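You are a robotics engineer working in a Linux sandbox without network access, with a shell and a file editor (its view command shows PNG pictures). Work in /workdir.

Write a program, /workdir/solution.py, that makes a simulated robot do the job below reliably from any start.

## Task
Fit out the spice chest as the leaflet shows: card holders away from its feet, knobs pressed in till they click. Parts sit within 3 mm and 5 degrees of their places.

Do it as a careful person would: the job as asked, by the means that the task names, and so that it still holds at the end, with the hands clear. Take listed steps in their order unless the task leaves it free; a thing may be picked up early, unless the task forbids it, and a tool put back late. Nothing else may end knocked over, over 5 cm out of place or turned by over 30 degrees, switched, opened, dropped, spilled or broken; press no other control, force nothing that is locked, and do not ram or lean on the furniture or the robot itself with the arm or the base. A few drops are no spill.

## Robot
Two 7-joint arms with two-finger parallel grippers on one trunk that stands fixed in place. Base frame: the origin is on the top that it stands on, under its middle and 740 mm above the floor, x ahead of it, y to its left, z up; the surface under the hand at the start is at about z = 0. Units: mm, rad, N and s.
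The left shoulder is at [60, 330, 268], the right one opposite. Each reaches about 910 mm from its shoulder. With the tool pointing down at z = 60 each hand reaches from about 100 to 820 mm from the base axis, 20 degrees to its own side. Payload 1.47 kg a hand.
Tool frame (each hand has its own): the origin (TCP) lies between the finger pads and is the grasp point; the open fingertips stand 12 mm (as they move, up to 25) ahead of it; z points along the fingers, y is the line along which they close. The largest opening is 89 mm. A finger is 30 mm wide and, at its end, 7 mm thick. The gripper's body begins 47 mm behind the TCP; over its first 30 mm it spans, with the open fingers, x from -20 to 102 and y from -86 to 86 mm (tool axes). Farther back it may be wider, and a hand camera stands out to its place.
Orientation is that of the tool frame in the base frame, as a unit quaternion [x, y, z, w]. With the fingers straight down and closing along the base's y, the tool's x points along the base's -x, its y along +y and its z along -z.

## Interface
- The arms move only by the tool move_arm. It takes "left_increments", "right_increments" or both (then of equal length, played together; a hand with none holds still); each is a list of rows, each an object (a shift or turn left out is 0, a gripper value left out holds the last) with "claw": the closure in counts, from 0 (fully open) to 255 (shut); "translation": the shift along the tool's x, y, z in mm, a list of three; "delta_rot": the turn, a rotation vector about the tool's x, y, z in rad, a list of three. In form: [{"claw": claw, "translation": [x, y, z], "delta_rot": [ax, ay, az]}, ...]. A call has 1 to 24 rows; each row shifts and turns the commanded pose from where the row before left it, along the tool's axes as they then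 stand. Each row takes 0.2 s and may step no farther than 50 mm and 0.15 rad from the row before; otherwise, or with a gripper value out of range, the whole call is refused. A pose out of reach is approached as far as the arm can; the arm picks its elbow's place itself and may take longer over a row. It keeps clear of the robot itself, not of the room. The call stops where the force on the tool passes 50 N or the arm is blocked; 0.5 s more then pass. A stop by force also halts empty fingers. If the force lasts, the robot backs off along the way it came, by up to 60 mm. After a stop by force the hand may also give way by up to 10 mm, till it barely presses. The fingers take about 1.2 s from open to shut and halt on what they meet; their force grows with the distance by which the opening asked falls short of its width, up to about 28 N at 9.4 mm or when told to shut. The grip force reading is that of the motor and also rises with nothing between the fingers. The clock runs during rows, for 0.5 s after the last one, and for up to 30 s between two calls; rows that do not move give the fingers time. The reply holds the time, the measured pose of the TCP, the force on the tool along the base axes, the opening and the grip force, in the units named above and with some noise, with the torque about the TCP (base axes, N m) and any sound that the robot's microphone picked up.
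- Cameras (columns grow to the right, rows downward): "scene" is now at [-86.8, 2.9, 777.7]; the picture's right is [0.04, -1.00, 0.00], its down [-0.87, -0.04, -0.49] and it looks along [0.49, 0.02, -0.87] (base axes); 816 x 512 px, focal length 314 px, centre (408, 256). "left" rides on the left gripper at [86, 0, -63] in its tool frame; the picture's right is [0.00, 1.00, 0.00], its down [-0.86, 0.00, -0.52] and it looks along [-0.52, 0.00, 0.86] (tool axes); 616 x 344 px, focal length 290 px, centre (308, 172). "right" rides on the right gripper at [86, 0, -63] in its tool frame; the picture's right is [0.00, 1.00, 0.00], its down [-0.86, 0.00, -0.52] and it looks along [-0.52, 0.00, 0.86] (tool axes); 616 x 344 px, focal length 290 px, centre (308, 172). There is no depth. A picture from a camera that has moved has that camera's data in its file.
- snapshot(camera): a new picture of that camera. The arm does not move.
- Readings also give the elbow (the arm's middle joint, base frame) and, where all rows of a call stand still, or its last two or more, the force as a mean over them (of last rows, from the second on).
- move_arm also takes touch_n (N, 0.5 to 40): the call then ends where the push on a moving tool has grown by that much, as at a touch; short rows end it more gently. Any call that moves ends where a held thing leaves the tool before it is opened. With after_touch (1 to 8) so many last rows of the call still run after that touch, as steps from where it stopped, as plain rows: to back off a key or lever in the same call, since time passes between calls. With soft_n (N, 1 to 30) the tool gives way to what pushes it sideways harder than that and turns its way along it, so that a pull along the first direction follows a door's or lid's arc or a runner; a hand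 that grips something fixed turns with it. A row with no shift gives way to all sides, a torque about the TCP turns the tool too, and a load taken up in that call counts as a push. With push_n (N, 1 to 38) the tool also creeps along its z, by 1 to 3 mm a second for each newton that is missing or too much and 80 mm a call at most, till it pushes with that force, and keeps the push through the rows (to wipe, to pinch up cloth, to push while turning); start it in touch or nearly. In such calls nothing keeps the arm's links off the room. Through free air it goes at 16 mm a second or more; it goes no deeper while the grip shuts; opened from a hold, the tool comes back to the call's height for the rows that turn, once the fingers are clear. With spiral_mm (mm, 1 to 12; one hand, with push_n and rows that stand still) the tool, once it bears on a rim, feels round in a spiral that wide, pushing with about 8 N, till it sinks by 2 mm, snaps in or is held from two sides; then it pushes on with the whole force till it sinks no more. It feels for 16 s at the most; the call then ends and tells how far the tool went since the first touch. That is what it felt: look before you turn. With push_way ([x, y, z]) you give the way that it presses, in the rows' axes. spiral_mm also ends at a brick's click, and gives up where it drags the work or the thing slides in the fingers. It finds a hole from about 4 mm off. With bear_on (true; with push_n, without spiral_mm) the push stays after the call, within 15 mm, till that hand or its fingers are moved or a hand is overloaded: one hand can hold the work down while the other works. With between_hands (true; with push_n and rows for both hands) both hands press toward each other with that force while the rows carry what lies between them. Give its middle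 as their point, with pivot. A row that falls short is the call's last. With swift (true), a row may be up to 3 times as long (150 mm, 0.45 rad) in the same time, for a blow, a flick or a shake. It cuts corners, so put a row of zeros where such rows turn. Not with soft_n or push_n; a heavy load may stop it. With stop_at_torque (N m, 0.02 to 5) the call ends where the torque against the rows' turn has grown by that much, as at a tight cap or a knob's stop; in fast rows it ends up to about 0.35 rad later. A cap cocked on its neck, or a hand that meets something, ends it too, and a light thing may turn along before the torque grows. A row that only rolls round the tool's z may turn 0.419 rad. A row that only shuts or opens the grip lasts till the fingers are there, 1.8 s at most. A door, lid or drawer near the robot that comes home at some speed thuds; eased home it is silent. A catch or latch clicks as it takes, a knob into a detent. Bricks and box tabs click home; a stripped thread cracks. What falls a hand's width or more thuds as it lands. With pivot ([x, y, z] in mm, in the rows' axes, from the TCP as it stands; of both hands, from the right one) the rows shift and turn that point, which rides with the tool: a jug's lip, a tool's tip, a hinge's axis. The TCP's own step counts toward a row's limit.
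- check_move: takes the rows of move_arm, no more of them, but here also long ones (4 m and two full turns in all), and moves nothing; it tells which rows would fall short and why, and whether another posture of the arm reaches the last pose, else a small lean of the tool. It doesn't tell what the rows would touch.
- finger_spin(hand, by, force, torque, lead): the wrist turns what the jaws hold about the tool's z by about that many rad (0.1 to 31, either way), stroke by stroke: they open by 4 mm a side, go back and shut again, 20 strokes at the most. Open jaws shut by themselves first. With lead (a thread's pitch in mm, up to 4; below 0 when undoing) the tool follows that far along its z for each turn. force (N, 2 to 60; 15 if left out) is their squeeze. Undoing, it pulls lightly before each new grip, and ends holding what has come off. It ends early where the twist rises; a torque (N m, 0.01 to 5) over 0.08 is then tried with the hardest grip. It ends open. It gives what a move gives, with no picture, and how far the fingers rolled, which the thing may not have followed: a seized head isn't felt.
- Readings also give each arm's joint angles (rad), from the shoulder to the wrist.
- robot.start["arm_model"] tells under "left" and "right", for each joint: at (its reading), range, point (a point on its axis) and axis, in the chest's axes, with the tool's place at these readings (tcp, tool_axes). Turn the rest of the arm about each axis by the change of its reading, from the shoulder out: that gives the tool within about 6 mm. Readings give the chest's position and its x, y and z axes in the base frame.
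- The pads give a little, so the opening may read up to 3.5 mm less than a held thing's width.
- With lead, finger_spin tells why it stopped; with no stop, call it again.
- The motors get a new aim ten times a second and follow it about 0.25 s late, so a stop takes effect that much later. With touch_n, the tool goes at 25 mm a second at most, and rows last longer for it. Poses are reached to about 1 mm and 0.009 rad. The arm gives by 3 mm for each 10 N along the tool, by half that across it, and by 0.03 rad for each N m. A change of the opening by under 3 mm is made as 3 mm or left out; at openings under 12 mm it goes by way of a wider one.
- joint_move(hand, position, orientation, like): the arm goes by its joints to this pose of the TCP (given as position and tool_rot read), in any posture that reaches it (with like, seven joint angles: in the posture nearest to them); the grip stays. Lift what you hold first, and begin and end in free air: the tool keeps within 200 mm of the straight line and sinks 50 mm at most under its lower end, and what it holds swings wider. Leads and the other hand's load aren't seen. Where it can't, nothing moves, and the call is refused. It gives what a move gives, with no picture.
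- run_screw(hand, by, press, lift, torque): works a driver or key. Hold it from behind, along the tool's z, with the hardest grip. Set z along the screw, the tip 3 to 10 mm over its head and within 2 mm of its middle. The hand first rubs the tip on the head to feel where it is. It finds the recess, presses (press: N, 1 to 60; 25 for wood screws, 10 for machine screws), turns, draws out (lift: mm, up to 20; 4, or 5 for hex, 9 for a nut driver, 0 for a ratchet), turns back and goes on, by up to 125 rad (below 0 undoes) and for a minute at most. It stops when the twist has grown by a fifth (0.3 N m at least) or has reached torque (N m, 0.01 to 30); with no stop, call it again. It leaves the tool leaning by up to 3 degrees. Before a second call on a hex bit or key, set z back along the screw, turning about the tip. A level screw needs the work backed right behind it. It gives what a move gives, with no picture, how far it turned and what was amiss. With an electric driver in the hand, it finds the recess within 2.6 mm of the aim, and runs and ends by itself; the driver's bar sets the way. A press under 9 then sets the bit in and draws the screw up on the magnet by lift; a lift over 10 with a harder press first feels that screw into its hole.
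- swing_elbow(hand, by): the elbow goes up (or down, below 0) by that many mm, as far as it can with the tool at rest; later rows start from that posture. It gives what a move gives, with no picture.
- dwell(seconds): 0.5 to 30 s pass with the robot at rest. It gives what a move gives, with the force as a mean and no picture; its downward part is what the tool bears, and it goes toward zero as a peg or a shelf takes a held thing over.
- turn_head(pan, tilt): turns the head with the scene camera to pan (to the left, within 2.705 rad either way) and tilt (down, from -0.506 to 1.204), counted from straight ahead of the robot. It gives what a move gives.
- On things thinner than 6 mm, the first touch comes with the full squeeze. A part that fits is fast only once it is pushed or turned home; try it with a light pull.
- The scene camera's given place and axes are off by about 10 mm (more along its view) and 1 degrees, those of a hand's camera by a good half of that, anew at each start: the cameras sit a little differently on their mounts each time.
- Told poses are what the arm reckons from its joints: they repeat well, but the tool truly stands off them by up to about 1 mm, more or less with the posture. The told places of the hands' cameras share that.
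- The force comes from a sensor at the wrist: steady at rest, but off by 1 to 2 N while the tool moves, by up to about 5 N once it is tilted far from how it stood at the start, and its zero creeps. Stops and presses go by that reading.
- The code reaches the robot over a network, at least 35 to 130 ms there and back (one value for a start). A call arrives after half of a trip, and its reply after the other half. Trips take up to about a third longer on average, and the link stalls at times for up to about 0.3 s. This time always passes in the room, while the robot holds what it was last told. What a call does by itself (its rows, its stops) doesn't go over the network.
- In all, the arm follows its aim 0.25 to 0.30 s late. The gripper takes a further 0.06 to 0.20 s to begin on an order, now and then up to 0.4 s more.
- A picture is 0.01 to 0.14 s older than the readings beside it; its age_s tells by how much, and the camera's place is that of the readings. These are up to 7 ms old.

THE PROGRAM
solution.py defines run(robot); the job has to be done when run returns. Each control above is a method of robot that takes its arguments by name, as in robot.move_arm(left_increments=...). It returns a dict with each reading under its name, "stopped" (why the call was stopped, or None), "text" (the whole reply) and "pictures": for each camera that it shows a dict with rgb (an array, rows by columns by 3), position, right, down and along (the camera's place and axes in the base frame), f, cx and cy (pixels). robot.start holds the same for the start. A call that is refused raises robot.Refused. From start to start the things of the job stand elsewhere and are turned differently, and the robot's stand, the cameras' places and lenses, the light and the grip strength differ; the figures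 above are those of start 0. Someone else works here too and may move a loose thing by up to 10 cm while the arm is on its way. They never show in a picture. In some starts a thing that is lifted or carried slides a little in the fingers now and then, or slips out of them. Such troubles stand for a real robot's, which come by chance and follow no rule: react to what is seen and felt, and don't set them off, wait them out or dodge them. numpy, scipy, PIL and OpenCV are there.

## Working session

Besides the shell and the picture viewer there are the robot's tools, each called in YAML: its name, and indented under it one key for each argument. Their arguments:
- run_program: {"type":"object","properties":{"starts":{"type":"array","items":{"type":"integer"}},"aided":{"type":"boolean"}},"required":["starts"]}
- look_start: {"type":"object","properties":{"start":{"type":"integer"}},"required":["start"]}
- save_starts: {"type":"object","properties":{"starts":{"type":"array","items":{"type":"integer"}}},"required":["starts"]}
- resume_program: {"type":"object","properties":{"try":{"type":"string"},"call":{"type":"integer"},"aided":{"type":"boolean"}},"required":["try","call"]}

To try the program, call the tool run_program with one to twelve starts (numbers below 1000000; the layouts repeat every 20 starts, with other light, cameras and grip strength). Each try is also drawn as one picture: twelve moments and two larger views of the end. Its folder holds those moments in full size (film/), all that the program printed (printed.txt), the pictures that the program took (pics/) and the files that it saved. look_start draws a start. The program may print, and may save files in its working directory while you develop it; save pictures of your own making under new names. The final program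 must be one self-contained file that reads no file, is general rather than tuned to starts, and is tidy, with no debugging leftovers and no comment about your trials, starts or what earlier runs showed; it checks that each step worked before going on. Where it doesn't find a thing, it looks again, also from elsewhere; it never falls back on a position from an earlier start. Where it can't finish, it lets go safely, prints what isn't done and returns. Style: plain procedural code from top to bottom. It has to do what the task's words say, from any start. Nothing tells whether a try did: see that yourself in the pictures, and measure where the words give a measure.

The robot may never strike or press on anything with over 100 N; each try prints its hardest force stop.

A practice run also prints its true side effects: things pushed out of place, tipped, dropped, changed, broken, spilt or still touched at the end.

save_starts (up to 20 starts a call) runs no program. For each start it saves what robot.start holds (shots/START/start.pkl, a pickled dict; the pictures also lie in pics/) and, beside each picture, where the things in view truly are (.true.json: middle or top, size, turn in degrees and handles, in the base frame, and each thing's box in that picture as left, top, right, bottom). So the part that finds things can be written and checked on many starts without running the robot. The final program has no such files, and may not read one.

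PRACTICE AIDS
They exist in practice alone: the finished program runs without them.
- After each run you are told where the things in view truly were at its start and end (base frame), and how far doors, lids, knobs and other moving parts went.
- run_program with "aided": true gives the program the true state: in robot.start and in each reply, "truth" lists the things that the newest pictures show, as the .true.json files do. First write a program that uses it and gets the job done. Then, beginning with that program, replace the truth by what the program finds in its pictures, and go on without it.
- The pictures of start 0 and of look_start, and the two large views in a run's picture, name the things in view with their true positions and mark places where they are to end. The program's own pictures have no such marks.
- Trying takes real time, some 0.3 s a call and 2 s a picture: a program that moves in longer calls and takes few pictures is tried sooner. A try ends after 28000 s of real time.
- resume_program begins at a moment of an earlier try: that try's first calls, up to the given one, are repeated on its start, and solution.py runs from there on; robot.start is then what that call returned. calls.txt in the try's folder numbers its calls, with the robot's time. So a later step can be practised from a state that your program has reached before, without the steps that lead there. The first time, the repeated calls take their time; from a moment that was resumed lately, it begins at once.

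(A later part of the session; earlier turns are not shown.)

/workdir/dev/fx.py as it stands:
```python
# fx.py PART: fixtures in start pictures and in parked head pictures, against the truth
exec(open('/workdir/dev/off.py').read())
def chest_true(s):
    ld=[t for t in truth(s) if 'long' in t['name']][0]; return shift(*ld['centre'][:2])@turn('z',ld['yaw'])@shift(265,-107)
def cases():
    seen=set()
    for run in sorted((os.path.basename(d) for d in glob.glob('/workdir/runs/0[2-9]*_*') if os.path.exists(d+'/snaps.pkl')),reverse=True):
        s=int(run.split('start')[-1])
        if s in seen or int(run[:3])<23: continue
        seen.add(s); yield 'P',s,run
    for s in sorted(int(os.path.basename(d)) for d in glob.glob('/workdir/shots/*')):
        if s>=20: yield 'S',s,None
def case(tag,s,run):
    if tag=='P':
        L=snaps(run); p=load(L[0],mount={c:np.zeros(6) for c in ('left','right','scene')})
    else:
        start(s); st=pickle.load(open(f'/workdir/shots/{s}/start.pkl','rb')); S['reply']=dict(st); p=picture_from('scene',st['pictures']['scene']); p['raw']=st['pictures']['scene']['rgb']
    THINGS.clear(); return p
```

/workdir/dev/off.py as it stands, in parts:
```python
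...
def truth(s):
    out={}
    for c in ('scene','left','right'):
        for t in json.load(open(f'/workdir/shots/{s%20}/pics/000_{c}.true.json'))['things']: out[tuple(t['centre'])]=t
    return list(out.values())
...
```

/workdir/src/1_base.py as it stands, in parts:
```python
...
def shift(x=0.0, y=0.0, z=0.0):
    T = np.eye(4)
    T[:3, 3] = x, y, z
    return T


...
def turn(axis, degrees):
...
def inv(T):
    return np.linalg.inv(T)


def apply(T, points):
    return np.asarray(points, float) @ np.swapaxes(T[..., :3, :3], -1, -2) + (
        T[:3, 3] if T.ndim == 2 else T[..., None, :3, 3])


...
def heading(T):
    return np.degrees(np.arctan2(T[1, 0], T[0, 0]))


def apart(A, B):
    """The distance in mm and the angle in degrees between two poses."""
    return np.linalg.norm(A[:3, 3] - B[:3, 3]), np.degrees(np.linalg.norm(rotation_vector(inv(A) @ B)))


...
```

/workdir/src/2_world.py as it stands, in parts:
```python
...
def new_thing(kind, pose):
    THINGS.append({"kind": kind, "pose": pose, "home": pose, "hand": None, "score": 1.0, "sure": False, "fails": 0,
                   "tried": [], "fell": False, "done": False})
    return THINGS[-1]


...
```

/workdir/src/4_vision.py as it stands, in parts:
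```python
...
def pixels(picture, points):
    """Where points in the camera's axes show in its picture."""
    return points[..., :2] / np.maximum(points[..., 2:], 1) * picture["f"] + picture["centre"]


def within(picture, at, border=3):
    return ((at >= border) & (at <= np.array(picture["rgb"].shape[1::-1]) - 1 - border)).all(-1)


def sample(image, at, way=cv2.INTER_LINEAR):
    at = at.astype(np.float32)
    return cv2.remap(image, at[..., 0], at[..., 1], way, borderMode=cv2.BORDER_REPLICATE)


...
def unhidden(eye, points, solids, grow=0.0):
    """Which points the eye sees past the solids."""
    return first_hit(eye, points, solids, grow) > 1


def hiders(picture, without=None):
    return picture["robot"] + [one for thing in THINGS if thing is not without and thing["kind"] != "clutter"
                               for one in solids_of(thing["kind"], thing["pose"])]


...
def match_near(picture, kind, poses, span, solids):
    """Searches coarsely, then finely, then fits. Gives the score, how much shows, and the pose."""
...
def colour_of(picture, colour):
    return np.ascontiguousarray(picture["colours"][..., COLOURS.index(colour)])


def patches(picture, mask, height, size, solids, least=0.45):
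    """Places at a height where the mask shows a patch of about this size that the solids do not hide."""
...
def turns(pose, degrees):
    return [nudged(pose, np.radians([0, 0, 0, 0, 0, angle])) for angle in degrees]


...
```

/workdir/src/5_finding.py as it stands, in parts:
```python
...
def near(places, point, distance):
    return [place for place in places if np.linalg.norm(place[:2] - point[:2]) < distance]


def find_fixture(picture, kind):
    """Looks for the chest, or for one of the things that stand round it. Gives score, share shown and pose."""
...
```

```bash
cd /workdir && cat > /tmp/b1.py <<'EOF'
exec(open('/workdir/dev/fx.py').read())
def leaflet(picture,chest):
    solids=hiders(picture)
    places = near(patches(picture, colour_of(picture, "white"), 130, 250, solids, 0.25), chest[:3, 3], 600)[:3]
    guesses=[]
    for place in places:
        facing = np.degrees(np.arctan2(*(place - chest[:3, 3])[1::-1])) - 90
        guesses.append(([shift(*place[:2]) @ turn("z", facing + yaw) @ shift(y=-70) @ turn("x", 62) for yaw in range(-30, 31, 3)], 72))
    return sorted([match_near(picture,'leaflet',poses,span,solids) for poses,span in guesses],key=lambda m:-m[0])
def board(picture, chest, leaflet):
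    frame = turns(chest, [90 * round((heading(leaflet) - heading(chest)) / 90)])[0]
    ahead = apply(inv(frame), leaflet[:3, 3])[1] + np.arange(120, 400, 4)
    grid = apply(frame, np.dstack(np.meshgrid(np.arange(-700, 701, 20), ahead, [0])))
    at = pixels(picture, apply(inv(picture["pose"]), grid))
    shows = within(picture, at) & unhidden(picture["pose"][:3, 3], grid.reshape(-1, 3), hiders(picture)).reshape(at.shape[:2])
    bench, wood = (sample(colour_of(picture, colour), at) * shows for colour in ("grey", "wood"))
    steps = [(bench[k - 6:k].mean(0) * wood[k:k + 6].mean(0) * wood[k:k + 20].mean(0)).sum() for k in range(6, len(ahead) - 20)]
    return max(steps), frame @ shift(y=ahead[6 + np.argmax(steps)])
for k,(tag,s,run) in enumerate(cases()):
    if k%2!=int(sys.argv[1]): continue
    p=case(tag,s,run); t=time.time(); sc,sh,C=find_fixture(p,'chest'); T=chest_true(s)
    if C is None or apart(C,T)[0]>45: print(tag,s,'CHEST BAD %.2f'%sc); continue
    new_thing('chest',C); T[:3,3]=C[:3,3]; t=time.time(); m=leaflet(p,C); t=time.time()-t
    if not m: print(tag,s,'no leaflet'); continue
    new_thing('leaflet',m[0][2]); L=inv(T)@m[0][2]; b,B=board(p,C,m[0][2])
    lf=[t for t in truth(s) if 'leaflet' in t['name']]; e=(apply(m[0][2],[0,148,0])[:2]-lf[0]['centre'][:2]).round() if lf else ''
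    print(tag,s,round(heading(T)),'chest %.2f'%sc,'leaf',np.array([x[0] for x in m]),'%.2f'%m[0][1],L[:2,3].round(),round(heading(L)),e,'board %.1f'%b,(inv(T)@B)[:2,3].round(),'%.1fs'%t)
EOF
(python3 /tmp/b1.py 0 > /tmp/o0.txt & python3 /tmp/b1.py 1 > /tmp/o1.txt; wait); cat /tmp/o0.txt /tmp/o1.txt | sort -k1,1 -k3,3n
```

```text
P 12 -135 chest 0.78 leaf [0.49] 1.00 [-45. 263.] -1  board 20.7 [ -3. 411.] 0.3s
P 13 -135 chest 0.77 leaf [0.5] 1.00 [-118.  242.] 5  board 23.2 [  8. 416.] 0.3s
P 14 -135 chest 0.77 leaf [0.5] 1.00 [-115.  243.] 2  board 22.8 [  1. 407.] 0.3s
P 15 -135 chest 0.75 leaf [0.52] 1.00 [-135.  265.] 0  board 18.0 [ 15. 431.] 0.3s
P 18 -135 chest 0.71 leaf [0.59] 1.00 [-60. 195.] -5  board 13.8 [ 26. 435.] 0.4s
P 19 -135 chest 0.76 leaf [0.54] 1.00 [-158.  235.] -3  board 20.9 [  7. 404.] 0.3s
P 20 -135 chest 0.76 leaf [0.49] 1.00 [-107.  253.] -2  board 23.3 [ 10. 398.] 0.3s
P 21 -135 chest 0.79 leaf [0.5  0.36] 1.00 [-79. 263.] -2  board 19.7 [ 12. 420.] 0.6s
P 24 -135 chest 0.74 leaf [0.73] 1.00 [-53. 185.] -4  board 21.3 [  6. 400.] 0.4s
P 28 -135 chest 0.74 leaf [0.45 0.38] 1.00 [-153.  274.] -12  board 20.8 [  6. 420.] 0.6s
P 29 -135 chest 0.77 leaf [0.52] 1.00 [-90. 258.] 0  board 18.0 [  2. 413.] 0.3s
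P 32 -135 chest 0.77 leaf [0.48] 1.00 [-50. 241.] -5  board 22.0 [  3. 401.] 0.4s
P 34 -135 chest 0.74 leaf [0.5  0.38] 1.00 [-133.  253.] 2  board 20.9 [  0. 421.] 0.7s
P 38 -135 chest 0.76 leaf [0.48] 1.00 [-74. 247.] -6  board 21.7 [  7. 406.] 0.3s
P 5 -135 chest 0.72 leaf [0.67] 1.00 [-57. 162.] -4  board 15.0 [ 19. 423.] 0.4s
P 8 -135 chest 0.77 leaf [0.5] 1.00 [-56. 254.] -1  board 18.7 [  7. 409.] 0.3s
P 9 -135 chest 0.74 leaf [0.65] 1.00 [-81. 182.] 1  board 14.6 [ -8. 400.] 0.3s
P 26 -90 chest 0.65 leaf [0.37 0.34] 1.00 [-78. 278.] -15 [39. -1.] board 5.2 [  5. 421.] 0.7s
P 6 -90 chest 0.71 leaf [0.42 0.39] 1.00 [-179.  276.] -18 [65. 90.] board 14.9 [  1. 420.] 0.6s
P 11 0 chest 0.82 leaf [0.46] 1.00 [ 85. 258.] 16 [96. 16.] board 6.3 [ -3. 417.] 0.4s
P 16 0 chest 0.82 leaf [0.54 0.34] 1.00 [ 50. 264.] 0 [101.  24.] board 6.7 [  5. 409.] 0.7s
P 17 0 chest 0.85 leaf [0.52] 1.00 [ 83. 259.] 16 [70. 27.] board 7.8 [  7. 425.] 0.4s
P 2 0 chest 0.72 leaf [0.53 0.45 0.44] 1.00 [  23. -156.] 180 [   9. -540.] board 0.0 [  -5. -300.] 1.0s
P 23 0 chest 0.84 leaf [0.45 0.24] 0.90 [-14. 268.] 1 [39. 32.] board 8.9 [ -5. 416.] 0.7s
P 3 0 chest 0.81 leaf [0.62 0.56 0.44] 0.89 [-35. 205.] 2 [ 12. -14.] board 7.5 [ -3. 413.] 1.1s
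P 30 0 chest 0.81 leaf [0.61 0.49 0.36] 1.00 [-17. 189.] -1 [ 35. -30.] board 5.2 [  7. 421.] 1.0s
P 7 0 chest 0.75 leaf [0.49] 1.00 [ 49. 268.] 3 [87. 85.] board 6.1 [-12. 414.] 0.4s
S 40 -135 chest 0.76 leaf [0.44 0.41 0.4 ] 0.57 [-100.  231.] 9  board 21.6 [  0. 423.] 1.1s
S 41 -135 chest 0.77 leaf [0.37] 0.45 [-179.  397.] 35  board 0.8 [ -0. 633.] 0.3s
S 44 -135 chest 0.75 leaf [0.56 0.46] 0.68 [-59. 187.] -4  board 13.5 [  2. 415.] 0.7s
S 45 -135 chest 0.75 leaf [0.65 0.31] 0.88 [-55. 172.] -5  board 16.2 [ 26. 432.] 0.6s
S 48 -135 chest 0.76 leaf [0.44] 0.70 [-234.  457.] 46  board 0.4 [-528.    6.] 0.3s
S 49 -135 chest 0.74 leaf [0.39] 0.61 [-20. 196.] -31  board 8.8 [ 31. 441.] 0.4s
S 52 -135 chest 0.78 leaf [0.53 0.46] 0.52 [-46. 185.] -2  board 15.9 [  0. 405.] 0.7s
S 53 -135 chest 0.77 leaf [0.36 0.35] 0.45 [ 332. -407.] -104  board 2.3 [529. -12.] 0.6s
S 54 -135 chest 0.77 leaf [0.49] 0.96 [-204.  254.] -1  board 17.5 [  5. 415.] 0.3s
S 55 -135 chest 0.79 leaf [0.52] 0.88 [-177.  247.] -4  board 19.0 [  7. 400.] 0.3s
S 58 -135 chest 0.77 leaf [0.53 0.4  0.39] 0.52 [-85. 241.] -4  board 22.5 [  5. 436.] 0.9s
S 59 -135 chest 0.76 leaf [0.51 0.43 0.34] 0.48 [-196.  290.] 9  board 22.0 [  7. 431.] 1.0s
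S 60 -135 chest 0.75 leaf [0.42 0.34 0.34] 0.27 [-331.  414.] 12  board 1.2 [  1. 590.] 0.9s
S 61 -135 chest 0.77 leaf [0.49 0.36] 0.83 [-195.  251.] -1  board 17.0 [  2. 403.] 0.6s
S 64 -135 chest 0.70 leaf [0.48 0.36] 0.79 [-77. 240.] 1  board 15.0 [-10. 398.] 0.6s
S 65 -135 chest 0.76 leaf [0.63 0.42 0.38] 1.00 [-59. 158.] -4  board 18.1 [  0. 406.] 0.9s
S 68 -135 chest 0.77 leaf [0.6  0.46] 0.72 [-33. 209.] -2  board 16.0 [ 16. 420.] 0.7s
S 69 -135 chest 0.76 leaf [0.56 0.42 0.42] 0.70 [-42. 174.] -6  board 12.9 [  5. 405.] 1.0s
S 72 -135 chest 0.76 leaf [0.49 0.35] 0.65 [-13. 199.] 1  board 14.4 [  7. 419.] 0.6s
S 73 -135 chest 0.77 leaf [0.41 0.39] 0.45 [ 283. -345.] -138  board 0.0 [   4. -491.] 0.6s
S 74 -135 chest 0.74 leaf [0.45 0.36] 0.66 [-133.  422.] 56  board 0.2 [-288.    8.] 0.6s
S 75 -135 chest 0.78 leaf [0.51 0.35] 0.87 [-148.  239.] 2  board 14.3 [  2. 403.] 0.6s
S 78 -135 chest 0.78 leaf [0.43 0.39] 0.52 [-193.  452.] 53  board 3.7 [-502.    6.] 0.6s
S 79 -135 chest 0.76 leaf [0.45 0.37] 0.43 [-180.  249.] 20  board 22.3 [ -3. 402.] 0.6s
S 88 -135 chest 0.72 leaf [0.39] 0.38 [-206.  419.] 37  board 1.0 [ 26. 666.] 0.3s
S 106 -90 chest 0.46 leaf [0.51 0.4 ] 0.48 [-119.  362.] -10 [106.  27.] board 0.0 [-18. 680.] 0.7s
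S 146 -90 chest 0.52 leaf [0.43] 0.71 [-137.  354.] -1 [131.  60.] board 3.3 [  4. 669.] 0.4s
S 166 -90 chest 0.65 leaf [0.46 0.35 0.28] 0.64 [-81. 421.] -2 [212.  15.] board 3.9 [  9. 675.] 0.9s
S 86 -90 chest 0.51 leaf [0.41 0.32] 0.92 [-100.  288.] -2 [80. 22.] board 0.0 [-10. 434.] 0.7s
S 102 0 chest 0.73 leaf [0.37 0.34] 0.70 [-33. 234.] 3 [-19.  -3.] board 0.1 [ -3. 378.] 0.8s
S 103 0 chest 0.81 leaf [0.56] 0.75 [-48. 208.] 0 [ -8. -16.] board 0.9 [ -7. 357.] 0.4s
S 107 0 chest 0.77 leaf [0.55 0.27] 0.72 [-31. 219.] 0 [18. 15.] board 0.4 [ -5. 364.] 0.7s
S 110 0 chest 0.77 leaf [0.63 0.39] 0.76 [-36. 179.] 0 [ -2. -46.] board 1.0 [ -4. 344.] 0.7s
S 111 0 chest 0.82 leaf [0.69 0.31 0.3 ] 0.96 [-26. 213.] 2 [  4. -15.] board 2.1 [ -2. 529.] 1.1s
S 116 0 chest 0.75 leaf [0.59 0.46 0.37] 0.74 [-20. 210.] -4 [  0. -28.] board 0.9 [ 12. 522.] 1.1s
S 117 0 chest 0.83 leaf [0.55 0.53 0.47] 1.00 [ 211. -166.] -88 [ 332. -474.] board 2.3 [410.   0.] 1.1s
S 126 CHEST BAD 0.51
S 42 0 chest 0.82 leaf [0.35] 0.34 [ 321. -196.] -105 [ 414. -509.] board 2.3 [553.   2.] 0.4s
S 43 0 chest 0.69 leaf [0.61 0.33] 0.83 [-35. 201.] 0 [-11. -21.] board 1.1 [  5. 476.] 0.8s
S 46 CHEST BAD 0.52
S 47 0 chest 0.79 leaf [0.57 0.35] 0.74 [-37. 193.] -3 [ -6. -35.] board 1.2 [  2. 509.] 0.8s
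S 50 0 chest 0.75 leaf [0.59 0.31] 0.75 [-19. 180.] -1 [ 12. -13.] board 2.7 [  1. 352.] 0.7s
S 51 0 chest 0.79 leaf [0.69 0.29 0.25] 0.89 [-24. 209.] 3 [ 13. -11.] board 1.0 [  3. 521.] 1.1s
S 56 0 chest 0.86 leaf [0.54 0.41] 0.40 [-46. 200.] -1 [-17. -16.] board 4.5 [ -6. 369.] 0.7s
S 57 0 chest 0.74 leaf [0.5] 0.80 [ -0. 202.] 7 [ -0. -41.] board 0.7 [  7. 349.] 0.4s
S 62 0 chest 0.85 leaf [0.57 0.41] 0.70 [  3. 232.] 4 [ 9. -2.] board 2.3 [  3. 376.] 0.7s
S 63 0 chest 0.76 leaf [0.57 0.27] 0.72 [-35. 217.] 0 [-14. -36.] board 3.1 [  1. 533.] 0.7s
S 66 CHEST BAD 0.53
S 67 0 chest 0.80 leaf [0.51 0.43] 0.72 [-50. 192.] -1 [  3. -24.] board 2.7 [  3. 376.] 0.7s
S 70 0 chest 0.85 leaf [0.6  0.28] 0.83 [-32. 197.] 0 [  2. -16.] board 2.3 [  5. 365.] 0.7s
S 71 0 chest 0.73 leaf [0.49] 0.91 [ 22. 270.] 1 [29. 34.] board 1.5 [  5. 566.] 0.3s
S 76 0 chest 0.75 leaf [0.49] 0.59 [ 47. 237.] 14 [76. 16.] board 3.7 [ -3. 433.] 0.4s
S 77 0 chest 0.82 leaf [0.6  0.46] 0.71 [-20. 209.] 8 [  3. -30.] board 0.7 [  0. 357.] 0.7s
S 82 0 chest 0.79 leaf [0.5  0.26] 0.48 [  1. 208.] 2 [  3. -15.] board 5.6 [  0. 420.] 0.7s
S 83 0 chest 0.81 leaf [0.51 0.39 0.38] 0.51 [ 57. 281.] 7 [105.  40.] board 5.9 [ -6. 424.] 1.1s
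S 87 0 chest 0.81 leaf [0.64 0.43] 0.75 [-44. 190.] -1 [  1. -37.] board 2.7 [ -7. 347.] 0.7s
S 90 0 chest 0.85 leaf [0.58 0.41] 0.76 [-38. 205.] 1 [8. 5.] board 0.9 [ -1. 373.] 0.7s
S 91 0 chest 0.83 leaf [0.49] 0.91 [-10. 280.] 1 [ 7. 64.] board 1.4 [-13. 568.] 0.4s
S 96 0 chest 0.78 leaf [0.54] 0.60 [ -8. 196.] -2 [ 21. -15.] board 5.3 [  0. 364.] 0.4s
S 97 0 chest 0.85 leaf [0.61 0.53] 0.83 [-11. 222.] 8 [11.  3.] board 1.3 [ -3. 530.] 0.7s
```

```bash
cd /workdir && python3 - <<'EOF'
s=open('/tmp/b1.py').read()
s=s.replace('''        guesses.append(([shift(*place[:2]) @ turn("z", facing + yaw) @ shift(y=-70) @ turn("x", 62) for yaw in range(-30, 31, 3)], 72))''','''        guesses+=[([shift(*place[:2]) @ turn("z", facing + yaw) @ shift(x,y) @ turn("x", 62) for yaw in range(-36, 37, 3)], 66) for x in (-60,60) for y in (-90,-210)]''')
s=s.replace("np.array([x[0] for x in m])","np.array([m[0][0],max([x[0] for x in m if apart(x[2],m[0][2])[0]>40]+[0])])")
open('/tmp/b1.py','w').write(s)
EOF
(python3 /tmp/b1.py 0 > /tmp/o0.txt & python3 /tmp/b1.py 1 > /tmp/o1.txt; wait); cat /tmp/o0.txt /tmp/o1.txt | sort -k1,1 -k3,3n | awk '$1=="P" || NR%3==0'
```

```text
P 12 -135 chest 0.78 leaf [0.68 0.48] 1.00 [-24. 207.] 0  board 19.9 [ -3. 411.] 1.6s
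P 13 -135 chest 0.77 leaf [0.68 0.52] 1.00 [-88. 178.] 6  board 22.6 [  8. 416.] 1.6s
P 14 -135 chest 0.77 leaf [0.64 0.46] 1.00 [-90. 188.] 5  board 21.8 [  1. 407.] 1.6s
P 15 -135 chest 0.75 leaf [0.7  0.53] 1.00 [-109.  210.] 3  board 17.8 [ 15. 434.] 1.6s
P 18 -135 chest 0.71 leaf [0.67 0.53] 1.00 [-60. 191.] -2  board 13.8 [ 25. 430.] 1.6s
P 19 -135 chest 0.76 leaf [0.69 0.51] 1.00 [-134.  184.] -2  board 20.3 [  7. 406.] 1.5s
P 20 -135 chest 0.76 leaf [0.66 0.49] 1.00 [-77. 195.] -5  board 21.7 [ 10. 397.] 1.5s
P 21 -135 chest 0.79 leaf [0.73 0.49] 1.00 [-57. 203.] 0  board 19.5 [ 12. 421.] 2.9s
P 24 -135 chest 0.74 leaf [0.73 0.59] 1.00 [-54. 185.] -4  board 21.4 [  6. 400.] 1.6s
P 28 -135 chest 0.74 leaf [0.67 0.56] 1.00 [-37. 225.] -2  board 19.4 [  6. 416.] 3.0s
P 29 -135 chest 0.77 leaf [0.71 0.54] 1.00 [-67. 197.] -1  board 16.5 [  2. 412.] 1.5s
P 32 -135 chest 0.77 leaf [0.64 0.48] 1.00 [-32. 186.] -1  board 22.0 [  3. 402.] 1.5s
P 34 -135 chest 0.74 leaf [0.67 0.53] 1.00 [-93. 200.] 5  board 20.2 [  0. 420.] 3.2s
P 38 -135 chest 0.76 leaf [0.67 0.49] 1.00 [-56. 194.] -4  board 21.6 [  7. 405.] 1.6s
P 5 -135 chest 0.72 leaf [0.68 0.53] 1.00 [-57. 162.] -4  board 15.0 [ 19. 423.] 1.6s
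P 8 -135 chest 0.77 leaf [0.69 0.57] 1.00 [-36. 203.] -1  board 18.1 [  7. 410.] 1.6s
P 9 -135 chest 0.74 leaf [0.73 0.57] 1.00 [-62. 183.] -1  board 14.2 [ -8. 400.] 1.6s
P 26 -90 chest 0.65 leaf [0.65 0.5 ] 1.00 [-57. 199.] -2 [-38.  -7.] board 22.8 [  5. 402.] 3.0s
P 6 -90 chest 0.71 leaf [0.72 0.47] 1.00 [-59. 203.] 0 [-5. -8.] board 21.5 [  1. 411.] 3.0s
P 11 0 chest 0.82 leaf [0.6  0.48] 0.94 [-18. 213.] 3 [  9. -26.] board 6.0 [ -3. 417.] 1.7s
P 16 0 chest 0.82 leaf [0.68 0.51] 1.00 [-20. 203.] -3 [ 35. -37.] board 5.9 [  5. 407.] 3.3s
P 17 0 chest 0.85 leaf [0.64 0.45] 0.93 [  7. 225.] 7 [ 5. -5.] board 7.9 [  7. 425.] 1.6s
P 2 0 chest 0.72 leaf [0.55 0.53] 1.00 [ 91. 207.] 1 [ 76. -38.] board 3.4 [  6. 356.] 5.0s
P 23 0 chest 0.84 leaf [0.59 0.46] 0.89 [-45. 208.] 0 [ 10. -28.] board 8.7 [ -5. 417.] 3.2s
P 3 0 chest 0.81 leaf [0.6  0.56] 0.89 [-35. 205.] 2 [ 12. -14.] board 7.5 [ -3. 414.] 5.1s
P 30 0 chest 0.81 leaf [0.66 0.54] 0.97 [-32. 183.] -1 [ 19. -36.] board 5.6 [  7. 418.] 4.9s
P 7 0 chest 0.75 leaf [0.64 0.52] 0.85 [-36. 198.] -1 [ 7. 15.] board 6.1 [-12. 410.] 1.7s
S 44 -135 chest 0.75 leaf [0.58 0.51] 0.69 [-77. 188.] -4  board 13.4 [  2. 412.] 3.2s
S 49 -135 chest 0.74 leaf [0.48 0.38] 0.71 [-33. 187.] -1  board 10.4 [ 31. 435.] 1.8s
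S 54 -135 chest 0.77 leaf [0.64 0.58] 0.81 [-93. 195.] 5  board 17.4 [  5. 414.] 1.6s
S 59 -135 chest 0.76 leaf [0.53 0.5 ] 0.63 [-156.  230.] 1  board 21.5 [  7. 428.] 4.8s
S 64 -135 chest 0.70 leaf [0.63 0.62] 0.80 [-52. 183.] -2  board 14.7 [ -9. 396.] 2.8s
S 69 -135 chest 0.76 leaf [0.55 0.44] 0.72 [-46. 184.] -4  board 12.9 [  5. 404.] 4.5s
S 74 -135 chest 0.74 leaf [0.57 0.53] 0.59 [-113.  208.] 3  board 16.8 [ 12. 420.] 2.8s
S 79 -135 chest 0.76 leaf [0.48 0.42] 0.50 [-148.  226.] 0  board 22.0 [ -3. 399.] 2.9s
S 146 -90 chest 0.52 leaf [0.63 0.5 ] 0.78 [-96. 211.] -1 [-12.  18.] board 10.3 [  3. 402.] 1.7s
S 102 0 chest 0.73 leaf [0.57 0.43] 0.63 [  3. 215.] 2 [ 19. -23.] board 0.4 [ -3. 359.] 3.4s
S 110 0 chest 0.77 leaf [0.63 0.5 ] 0.76 [-36. 179.] 0 [ -2. -46.] board 1.0 [ -4. 344.] 3.1s
S 117 0 chest 0.83 leaf [0.56 0.53] 1.00 [ 210. -127.] -88 [ 331. -435.] board 2.6 [413.   0.] 4.8s
S 43 0 chest 0.69 leaf [0.61 0.57] 0.83 [-35. 200.] 0 [-11. -21.] board 1.1 [  5. 476.] 3.6s
S 50 0 chest 0.75 leaf [0.6  0.37] 0.77 [-33. 181.] -1 [ -1. -12.] board 2.7 [  1. 353.] 3.2s
S 57 0 chest 0.74 leaf [0.54 0.51] 0.76 [ 21. 201.] 8 [ 20. -43.] board 0.7 [  7. 349.] 1.7s
S 66 CHEST BAD 0.53
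S 71 0 chest 0.73 leaf [0.63 0.51] 0.89 [-10. 211.] 2 [ -4. -25.] board 0.8 [  3. 355.] 1.7s
S 82 0 chest 0.79 leaf [0.5  0.48] 0.58 [119. 264.] 15 [105.  39.] board 5.7 [  0. 420.] 3.3s
S 90 0 chest 0.85 leaf [0.61 0.48] 0.77 [-44. 187.] 0 [  3. -13.] board 0.9 [ -1. 371.] 3.2s
S 97 0 chest 0.85 leaf [0.61 0.55] 0.83 [-11. 222.] 8 [11.  3.] board 1.3 [ -3. 530.] 3.1s
```

```bash
cd /workdir && wc -l src/*.py && cat src/5_finding.py
```

```text
  221 src/1_base.py
  162 src/2_world.py
  228 src/3_motion.py
  378 src/4_vision.py
  414 src/5_finding.py
  396 src/6_handling.py
  108 src/7_job.py
 1907 total


# ---------------------------------------------------------------- finding things

FIXTURES = ("chest", "back board", "leaflet", "rack", "block")
HEAD_VIEWS = ((0.0, 1.0), (0.6, 1.0), (-0.6, 1.0), (0.0, 0.7))
LOOSE = np.array([6, 6, 4, 0.02, 0.02, 0.05])   # how far a pose may give where the camera is in doubt
SURE = 0.62                                     # the least score of a true match


def view_of(point, distance, hands=HANDS, earlier=(), without=None, across=None, slope=60):
    """Takes a hand picture of a point from about this slope, from another side than the earlier pictures.

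    If asked, it looks across a given direction. The other arm parks, unless it holds a part.
    """
    leans = [(0, 0), (20, 0), (-20, 0), (0, 20), (0, -20), (30, 0), (30, 25), (30, -25), (-40, 0), (0, 40), (0, -40), (-80, 0)]
    options = []
    for hand in hands:
        eye, busy = S["eye"][hand] @ twist(S["mount"][hand]), load_of(OTHER[hand])
        poses = np.array([turn("z", yaw) @ turn("y", pitch) @ turn("x", roll) @ DOWN
                          for yaw in range(0, 360, 30) for pitch, roll in leans])
        poses[:, :3, 3] = point - apply(poses @ eye, [[0, 0, distance]])[:, 0]
        cameras, solids = poses @ eye, obstacles(hand, other=joints(OTHER[hand]) if busy else PARKED)
        q, cost = reach(hand, poses, solids)
        cost[clearance(carried(poses, hand_balls(opening(hand))), solids) < 25] = np.inf
        cost += (np.maximum(np.abs(np.degrees(np.arcsin(-cameras[:, 2, 2])) - slope) - 8, 0) / 10
                 + 0.15 * np.abs(q - joints(hand)).max(1) + 1.5 * (1 + poses[:, 2, 2]))
        for picture in earlier:
            cost += 4 * np.exp(-np.linalg.norm(rotation_vector(inv(picture["pose"]) @ cameras), axis=1) ** 2)
        if across is not None:
            cost += 4 * (unit(cameras[:, :2, 2]) @ across[:2]) ** 2
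        around = point + 12 * np.array([[1, 0, 0], [-1, 0, 0], [0, 1, 0], [0, -1, 0]])
        screens = hiders({"robot": hand_solids(OTHER[hand]) if busy else []}, without)
        for k in np.argsort(cost)[:30]:
            hidden = 1 - unhidden(cameras[k, :3, 3], around, screens).mean()
            options.append((cost[k] + 4 * hidden, hand, q[k], poses[k]))
    for cost, hand, q, pose in sorted(options, key=lambda option: option[0])[:4]:
        if np.isfinite(cost):
            with contextlib.suppress(Trouble):
                if not load_of(OTHER[hand]):
                    park(OTHER[hand])
                travel(hand, q, pose)
                return look(hand)
            log("   view failed") #D
    raise Trouble("no view of that place")


def head_view(pan, tilt):
    for hand in HANDS:
        park(hand)
    order("turn_head", pan=pan, tilt=tilt)
    return look("scene")


def near(places, point, distance):
    return [place for place in places if np.linalg.norm(place[:2] - point[:2]) < distance]


def find_fixture(picture, kind):
    """Looks for the chest, or for one of the things that stand round it. Gives score, share shown and pose."""
    solids = hiders(picture)
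    chest = next((thing["pose"] for thing in of_kind("chest")), None)
    if kind == "chest":
        places = near(patches(picture, colour_of(picture, "dark"), 60, 130, solids), np.zeros(2), 750)[:3]
        guesses = [(turns(shift(*place[:2]), range(0, 180, 10)), 36) for place in places]
    elif kind == "back board":
        guesses = [([chest @ turn("z", side) @ shift(y=y) for y in range(350, 700, 100)], 60) for side in (0, 90, 180, 270)]
    elif kind == "leaflet":
        stands = [board["pose"] @ shift(x, -250) @ turn("x", 62) for board in of_kind("back board") for x in range(-240, 241, 120)]
        guesses = [(turns(stand, range(-15, 16, 3)), 66) for stand in stands]
    else:
        kind, height, size = ("full rack", 30, 120) if kind == "rack" else (kind, 18, 70)
        places = near(patches(picture, colour_of(picture, "wood"), height, size, solids), chest[:3, 3], 500)[:8]
        guesses = [(turns(shift(*place[:2]), heading(chest) + np.array([0, 90])), 0.45 * size) for place in places]
    matches = [match_near(picture, kind, poses, span, solids) for poses, span in guesses]
    return max(matches, key=lambda match: match[0], default=(0.0, 0.0, None))


def note_fixtures(picture):
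    for kind in FIXTURES:
        if not of_kind(kind) and (kind == "chest" or of_kind("chest")):
            score, shown, pose = find_fixture(picture, kind)
            log("fixture", kind, score, shown, None if pose is None else (pose[:3, 3], round(heading(pose), 1))) #D
            if score > (0.5 if kind in ("leaflet", "back board") else SURE + 0.05):
                new_thing(kind, pose)
                for y in RACK_SLOTS * (kind == "rack"):
                    new_thing("short divider", pose @ shift(0, y, RIM))


def along_sight(picture, place, height):
    """The point at a height that shows where the place does."""
    eye = picture["pose"][:3, 3]
    return eye + (place - eye) * (eye[2] - height) / (eye[2] - place[2])


def floors(picture, place, height):
    """The heights of the tops on which a thing of this height may lie, on the line of sight to a place."""
    found = [0.0]
    for kind, top in (("chest", RIM), ("block", 18.0), ("rack", 6.0)):
        for thing in of_kind(kind):
            x, y, _ = apply(inv(thing["pose"]), along_sight(picture, place, top + height))
            left, right, front, back = SHAPES[kind][0][:4]
            inside = min(x - left, right - x, y - front, back - y)
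            if inside > 14 * (kind == "chest"):
                found = [top] + found * bool(inside < 25 or kind == "chest")
    return found


def recognise(picture, kinds, place, span, solids, rests=slice(1)):
    """Matches for a part of these kinds at rest with its middle in line with a place: score, pose and kind of each."""
    found = []
    for kind in kinds:
        rounds = []
        for rest in [resting(kind, tipped) for tipped in RESTS[kind][rests]]:
            height, sector = apply(rest, MIDDLE[kind])[2], 90 if kind == "knob" else 180
            for floor, first in itertools.product(floors(picture, place, height), range(0, 360, sector)):
                spot = shift(*along_sight(picture, place, floor + height)[:2], floor)
                rounds.append([spot @ turn("z", yaw) @ rest for yaw in range(first, first + sector, 12)])
        for block in of_kind("block") * (kind == "knob"):
            rounds += [[block["pose"] @ shift(*hole)] for hole in BLOCK_HOLES
                       if near([apply(block["pose"], hole)], along_sight(picture, place, 32), span + 6)]
        for poses in rounds:
            score, _, pose = match_near(picture, kind, poses, span if len(poses) > 1 else 4, solids)
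            found.append((score - oddness(kind, pose), pose, kind))
    return found


def oddness(kind, pose):
    """A match must be clearly better to count for a part that lies in an unusual way."""
    if kind == "knob":
        return 0.08 * (pose[2, 2] < 0)
    return 0.03 * (pose[2, 2] < 1 - 1e-7) + 0.03 * (np.abs(pose[2, :3]).max() < 1 - 1e-7)


def likeliest(matches):
    return max(matches, key=lambda match: match[0], default=(0.0, None, None))


def on_bench(place):
    """Whether a part can be at this place: near enough to the work, and not where the robot stands."""
    return (near([place], of_kind("chest")[0]["pose"][:3, 3], 680) and clearance_of(place, obstacles("left")[1:2]) > 5
            and not near([arm["shoulder"] for arm in S["arms"].values()], place, 88))


def note_parts(picture, kinds, rests=slice(1)):
    """Adds the knobs or the upright drawers that the picture shows and that are not known yet."""
    solids = hiders(picture)
    if kinds == DRAWERS:
        span, places = 14, [place - 33 * UP for place in patches(picture, colour_of(picture, "red"), 70, 45, solids, 0.35)]
    else:
        span, places = 6, list(patches(picture, colour_of(picture, "brown"), 10, 18, solids, 0.35))
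        places += [apply(block["pose"], hole) + KNOB_HEAD * UP for block in of_kind("block") for hole in BLOCK_HOLES]
        if rests.stop is None:
            places += near(patches(picture, colour_of(picture, "brown"), RIM + 10, 18, solids), of_kind("chest")[0]["pose"][:3, 3], 110)
    for place in list(filter(on_bench, places))[:30]:
        solids = hiders(picture)
        if unhidden(picture["pose"][:3, 3], place[None], solids)[0] and not near(S["blanks"], place, 2.5 * span):
            score, pose, kind = likeliest(recognise(picture, kinds, place, span, solids, rests))
            if score > 0.55: log("   part?", kind, score, place, pose[:3, 3], pose[2, :3]) #D
            if score > SURE:
                new_thing(kind, pose)["score"] = score


def clearance_of(point, solids):
    return clearance(np.r_[point, 0][None, None], solids, 200)[0]


def note_clutter(picture):
    """Takes whatever else is big and stands near the work for an obstacle."""
    forget(*of_kind("clutter"))
    for place in near(patches(picture, colour_of(picture, "other"), 0, 80, hiders(picture), 0.3), of_kind("chest")[0]["pose"][:3, 3], 800):
        new_thing("clutter", shift(*along_sight(picture, place, 45)[:2]))


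def locate_chest(picture, pose):
    """Where the chest seems to be in one picture: the share of its edges that were found, and its pose."""
    solids = hiders(picture, of_kind("chest")[0])
    best = (0.0, pose)
    for height in (0, 3, -3, 6, -6):
        if best[0] < 0.8:
            guesses = [shift(x, y, height) @ pose for x in (-52, 0, 52) for y in (-52, 0, 52)]
            guess = match_near(picture, "chest", guesses, 28, solids)[2]
            best = max(best, refine(picture, "chest", guess, solids, LOOSE)[::-1], key=lambda match: match[0])
    return best


def correct_camera(camera, pictures, poses, free):
    """Finds how a camera really sits on its mount, from the chest, which seemed to be at the poses, and the fingers.

    The unknowns are the mount, the chest's pose and, for each picture, the arm's small error.
    """
    chest, count = of_kind("chest")[0], len(pictures)
    give = np.r_[np.array([5, 5, 6, 0.012, 0.012, 0.012]) * (1 if camera in HANDS else 1.8), free,
                 np.tile([0.2, 0.2, 0.2, 0.0006, 0.0006, 0.0006], count)]
    corners = list(itertools.product((-98, 98), (-65, 71), (0, RIM)))

    def seen(k, x):
        return inv(pictures[k]["told"] @ twist(x[:6] + x[12 + 6 * k:18 + 6 * k])) @ nudged(chest["pose"], x[6:12])

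    def misses(x):
        return np.concatenate([x] + [(pixels(picture, apply(seen(k, x * give), corners))
                                      - pixels(picture, apply(inv(picture["pose"]) @ poses[k], corners))).ravel() * 2
                                     for k, picture in enumerate(pictures)])

    rough = least_squares(misses, np.zeros(len(give)), loss="soft_l1", max_nfev=30).x * give
    views = [(picture, "chest", hiders(picture, chest), lambda x, k=k: seen(k, rough + x)) for k, picture in enumerate(pictures)]
    if camera in HANDS:
        views += [(picture, "fingers", [], lambda x: inv(S["eye"][camera] @ twist((rough + x)[:6]))) for picture in pictures]
    x, share = fit(views, give, (4, 3, 2.5, 2, 1.5))
    log("camera", camera, (rough + x)[:6] * [1, 1, 1, 100, 100, 100], "chest", (rough + x)[6:12] * [1, 1, 1, 57, 57, 57], "share", share) #D
    S["mount"][camera], chest["pose"] = (rough + x)[:6], nudged(chest["pose"], (rough + x)[6:12])


def calibrate(hand, first):
    """Looks at the chest from several sides. The first hand to do so also tells at which end its feet are."""
    chest, pictures, matches = of_kind("chest")[0], [], []
    flips = [np.eye(4), shift(y=6) @ turn("z", 180)][:1 + first]
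    for distance in (280, 240, 240, 240, 280, 320, 260):
        if len(matches) < 4:
            pictures.append(view_of(apply(chest["pose"], [0, 0, 60]), distance, [hand], pictures, chest))
            found = [locate_chest(pictures[-1], chest["pose"] @ flip) for flip in flips]
            log("   chest view", hand, np.array([f[0] for f in found])) #D
            if max(share for share, _ in found) > 0.65:
                matches.append((pictures[-1], found))
    if len(matches) < 2:
        raise Trouble(f"the {hand} hand's camera does not show the chest")
    way = int(np.argmax(np.sum([[share for share, _ in found] for _, found in matches], 0)))
    chest["pose"] = chest["pose"] @ flips[way]
    correct_camera(hand, [picture for picture, _ in matches], [found[way][1] for _, found in matches],
                   PLANAR if first else PLANAR / 25)


def read_rack():
    """Tells which divider stands in each slot of the rack, and which way round."""
    rack, pictures = of_kind("rack")[0], []
    ways = (("long divider", 0), ("short divider", 0), ("short divider", 180))
    dividers = of_kind(*DIVIDERS)
    votes, fits = np.zeros((len(dividers), 3)), [(0.0, thing["pose"]) for thing in dividers]
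    while len(pictures) < 2 or (len(pictures) < 4 and np.diff(np.sort(votes))[:, 1].min() < 0.08):
        pictures.append(view_of(apply(rack["pose"], [0, 0, 40]), 250, HANDS, pictures, rack, rack["pose"][:3, 0]))
        for k, thing in enumerate(dividers):
            solids = hiders(pictures[-1], thing)
            found = [match_near(pictures[-1], kind, turns(thing["pose"], [angle]), 16, solids) + (angle,) for kind, angle in ways]
            score, _, pose, angle = max(found, key=lambda match: match[0])
            thing["pose"] = pose @ turn("z", -angle)
            fits[k] = max(fits[k], (score, thing["pose"]), key=lambda match: match[0])
            votes[k] += [scores(pictures[-1], kind, thing["pose"] @ turn("z", angle), solids)[0][0] for kind, angle in ways]
    log("rack", votes.ravel() / len(pictures)) #D
    for thing, vote, (score, pose) in zip(dividers, votes, fits):
        kind, angle = ways[vote.argmax()]
        thing.update(kind=kind, pose=pose @ turn("z", angle), sure=True)
        S["slots"] += turns(pose, (0, 180))
        if score < SURE:
            forget(thing)


def survey():
    """Finds the chest and all round it, and learns how the cameras sit."""
    pictures = []
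    for pan, tilt in HEAD_VIEWS:
        if len(of_kind(*FIXTURES)) < len(FIXTURES):
            pictures.append(head_view(pan, tilt))
            note_fixtures(pictures[-1])
    if not of_kind("chest"):
        raise Trouble("no chest in sight")
    chest = of_kind("chest")[0]
    for k, hand in enumerate(sorted(HANDS, key=lambda hand: apart(chest["pose"], shift(*S["arms"][hand]["shoulder"]))[0])):
        calibrate(hand, k == 0)
    picture = head_view(*HEAD_VIEWS[0])
    correct_camera("scene", [picture], [locate_chest(picture, chest["pose"])[1]], PLANAR / 100)
    THINGS[:] = [chest]
    for picture in [picture] + pictures:
        picture["pose"] = picture["told"] @ twist(S["mount"]["scene"])
        note_fixtures(picture)


def missing(kind):
    """How many parts like this one are not accounted for."""
    return sum(COUNTS[one] for one in family(kind)) - sum(thing["done"] or thing["score"] > 0.72 for thing in of_kind(*family(kind)))


def glance(kind):
    """Brings the list of the loose parts up to date from a picture of the whole bench."""
    S["bench"] = picture = head_view(*HEAD_VIEWS[0])
    for thing in loose(*DRAWERS, "knob"):
        solids = hiders(picture, thing)
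        score, shown, _ = match_near(picture, thing["kind"], [thing["pose"]], 4, solids)
        if score < SURE - 0.05 and shown > 0.7:
            log("   gone", thing["kind"], score, shown, thing["pose"][:3, 3]) #D
            forget(thing)
    if missing(DRAWERS[0]) > 0:
        note_parts(picture, DRAWERS)
    if kind == "knob" and missing(kind) > 0:
        note_parts(picture, (kind,))
    note_clutter(picture)


def note_neighbours(picture, thing):
    """Corrects the places of the things round a part from a close picture of it."""
    for other in of_kind("block") + loose(*DRAWERS, "knob"):
        if other is not thing and near([other["pose"][:3, 3]], middle_of(thing), 140):
            score, shown, pose = match_near(picture, other["kind"], [other["pose"]], 8, hiders(picture, other))
            if score > 0.75 and shown > 0.7:
                other["pose"] = pose


def inspect(thing):
    """Takes a close look at a loose part, in doubt from several sides, and corrects what is known of it."""
    kinds, place, knob = family(thing["kind"]), middle_of(thing), thing["kind"] == "knob"
    pictures, screens, found, best = [], [], [], (thing["score"], thing["pose"], thing["kind"])

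    def rated(matches):
        """Scores for how well each match agrees with all the pictures that show it."""
        return [(np.average([search(picture, kind, [pose], 3, solids)[0] for picture, solids in zip(pictures, screens)],
                            weights=[0.05 + scores(picture, kind, pose, solids)[1][0] for picture, solids in zip(pictures, screens)])
                 - oddness(kind, pose), pose, kind) for _, pose, kind in matches]

    for distance in (150, 150, 180, 220) if knob else (210, 250, 250, 300):
        try:
            pictures.append(view_of(place, distance, HANDS, pictures, thing, slope=68))
        except Trouble:
            continue
        note_neighbours(pictures[-1], thing)
        screens.append(hiders(pictures[-1], thing))
        found += recognise(pictures[-1], kinds, place, 20, screens[-1])
        if knob and likeliest(found)[0] < 0.8:
            found += recognise(pictures[-1], kinds, place, 20, screens[-1], slice(1, None))
        found = rated(sorted(found, key=lambda match: -match[0])[:8])
        if not knob and len(pictures) > 1 and likeliest(found)[0] < 0.78:
            found += rated([(0, pose, kind) for kind in kinds for pose in tumbled(pictures, screens, kind, place)])
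            _, pose, kind = likeliest(found)
            found += rated(recognise(pictures[-1], [kind], apply(pose, MIDDLE[kind]), 6, screens[-1], slice(None)))
        best = likeliest(found)
        log("inspect", thing["kind"], "->", best[2], best[0], best[1][:3, 3], best[1][2, :3], round(heading(best[1]))) #D
        if best[0] > (0.8, 0.76, 0)[len(pictures) - 1] or (best[0] < SURE - 0.06 and (knob or len(pictures) > 1)):
            break
    if best[0] > SURE + 0.04:
        thing.update(score=best[0], pose=best[1], kind=best[2], sure=True)
        forget(*[one for one in of_kind("clutter") if near([one["pose"][:3, 3]], middle_of(thing), 60)])
    else:
        S["blanks"].append(place)
        forget(thing)
    return thing["sure"]


def follow_up(picture, kind, places):
    """Looks closely for a missing part at places where a picture shows something that nothing known accounts for."""
    size = 10 if kind == "knob" else 30
    for place in places:
        place = along_sight(picture, place, floors(picture, place, size)[0] + size)
        if missing(kind) > 0 and on_bench(place) and not near(S["blanks"], place, 2 * size):
            thing = new_thing(kind, shift(*place) @ inv(shift(*MIDDLE[kind])))
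            thing["score"] = 0.0
            if inspect(thing):
                return


def trace(thing):
    """Looks for a part that has fallen: where the bench looks different now, and where it was taken from."""
    kind, before = thing["kind"], S["bench"]
    glance(kind)
    picture = S["bench"]
    change = ramp(np.abs(np.log((picture["rgb"] + 10) / (before["rgb"] + 10))).max(2), 0.1, 0.25)
    change *= 1 - colour_of(picture, "grey")
    solids = picture["robot"] + [one for other in loose(*COUNTS) for one in solids_of(other["kind"], other["pose"])]
    places = list(patches(picture, change, 0, 18 if kind == "knob" else 60, solids, 0.3))
    log("   changes", places) #D
    follow_up(picture, kind, places[:3] + [apply(thing["home"], MIDDLE[kind])] * (kind != "knob"))


def searching_views(around):
    """Pictures of the bench, first with the head, then with the hands, beginning where the head cannot see."""
    chest = of_kind("chest")[0]["pose"][:3, 3]
    spots = np.array(list(itertools.product(range(0, 950, 25), range(-600, 601, 25), [10.0])))
    room = clearance(np.c_[spots, np.zeros(len(spots))][:, None], obstacles("left")[1:])
    spots = spots[(room > 12) & (np.linalg.norm(spots - chest, axis=1) < 600)]
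    for board in of_kind("back board"):
        spots = spots[apply(inv(board["pose"]), spots)[:, 1] < 0]

    def shown(picture):
        return (within(picture, pixels(picture, apply(inv(picture["pose"]), spots)), 25)
                & unhidden(picture["pose"][:3, 3], spots, hiders(picture), 8.0))

    picture, S["blanks"] = head_view(*HEAD_VIEWS[0]), []
    spots = spots[np.argsort(np.linalg.norm(spots - around, axis=1) + 250 * shown(picture))]
    yield picture
    for _ in range(16):
        if len(spots):
            try:
                picture = view_of(spots[0], 280, slope=70)
            except Trouble:
                spots = spots[np.linalg.norm(spots - spots[0], axis=1) > 80]
                continue
            far = np.linalg.norm(spots - picture["pose"][:3, 3], axis=1) > 450
            spots = spots[(far | ~shown(picture)) & (np.linalg.norm(spots - spots[0], axis=1) > 30)]
            yield picture


def find(kind):
    """A loose part of this kind, seen from close by. Searches the bench if none is known, and gives None if that fails."""
    around = S.get("last seen", of_kind("chest")[0]["pose"][:3, 3])
    views = searching_views(around)
    while True:
        for thing in sorted(loose(*family(kind)), key=lambda thing: (thing["kind"] != kind, thing["fails"], -thing["score"])):
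            if (thing["sure"] or inspect(thing)) and thing["kind"] == kind:
                return thing
        picture = next(views, None)
        if picture is None:
            return None
        if kind not in DIVIDERS:
            note_parts(picture, family(kind), slice(None if kind == "knob" else 1))
        if kind != "knob" and not loose(kind):
            places = patches(picture, colour_of(picture, "other"), 0, 60, hiders(picture), 0.45)
            follow_up(picture, kind, sorted(places, key=lambda place: np.linalg.norm(place - around))[:2])
```

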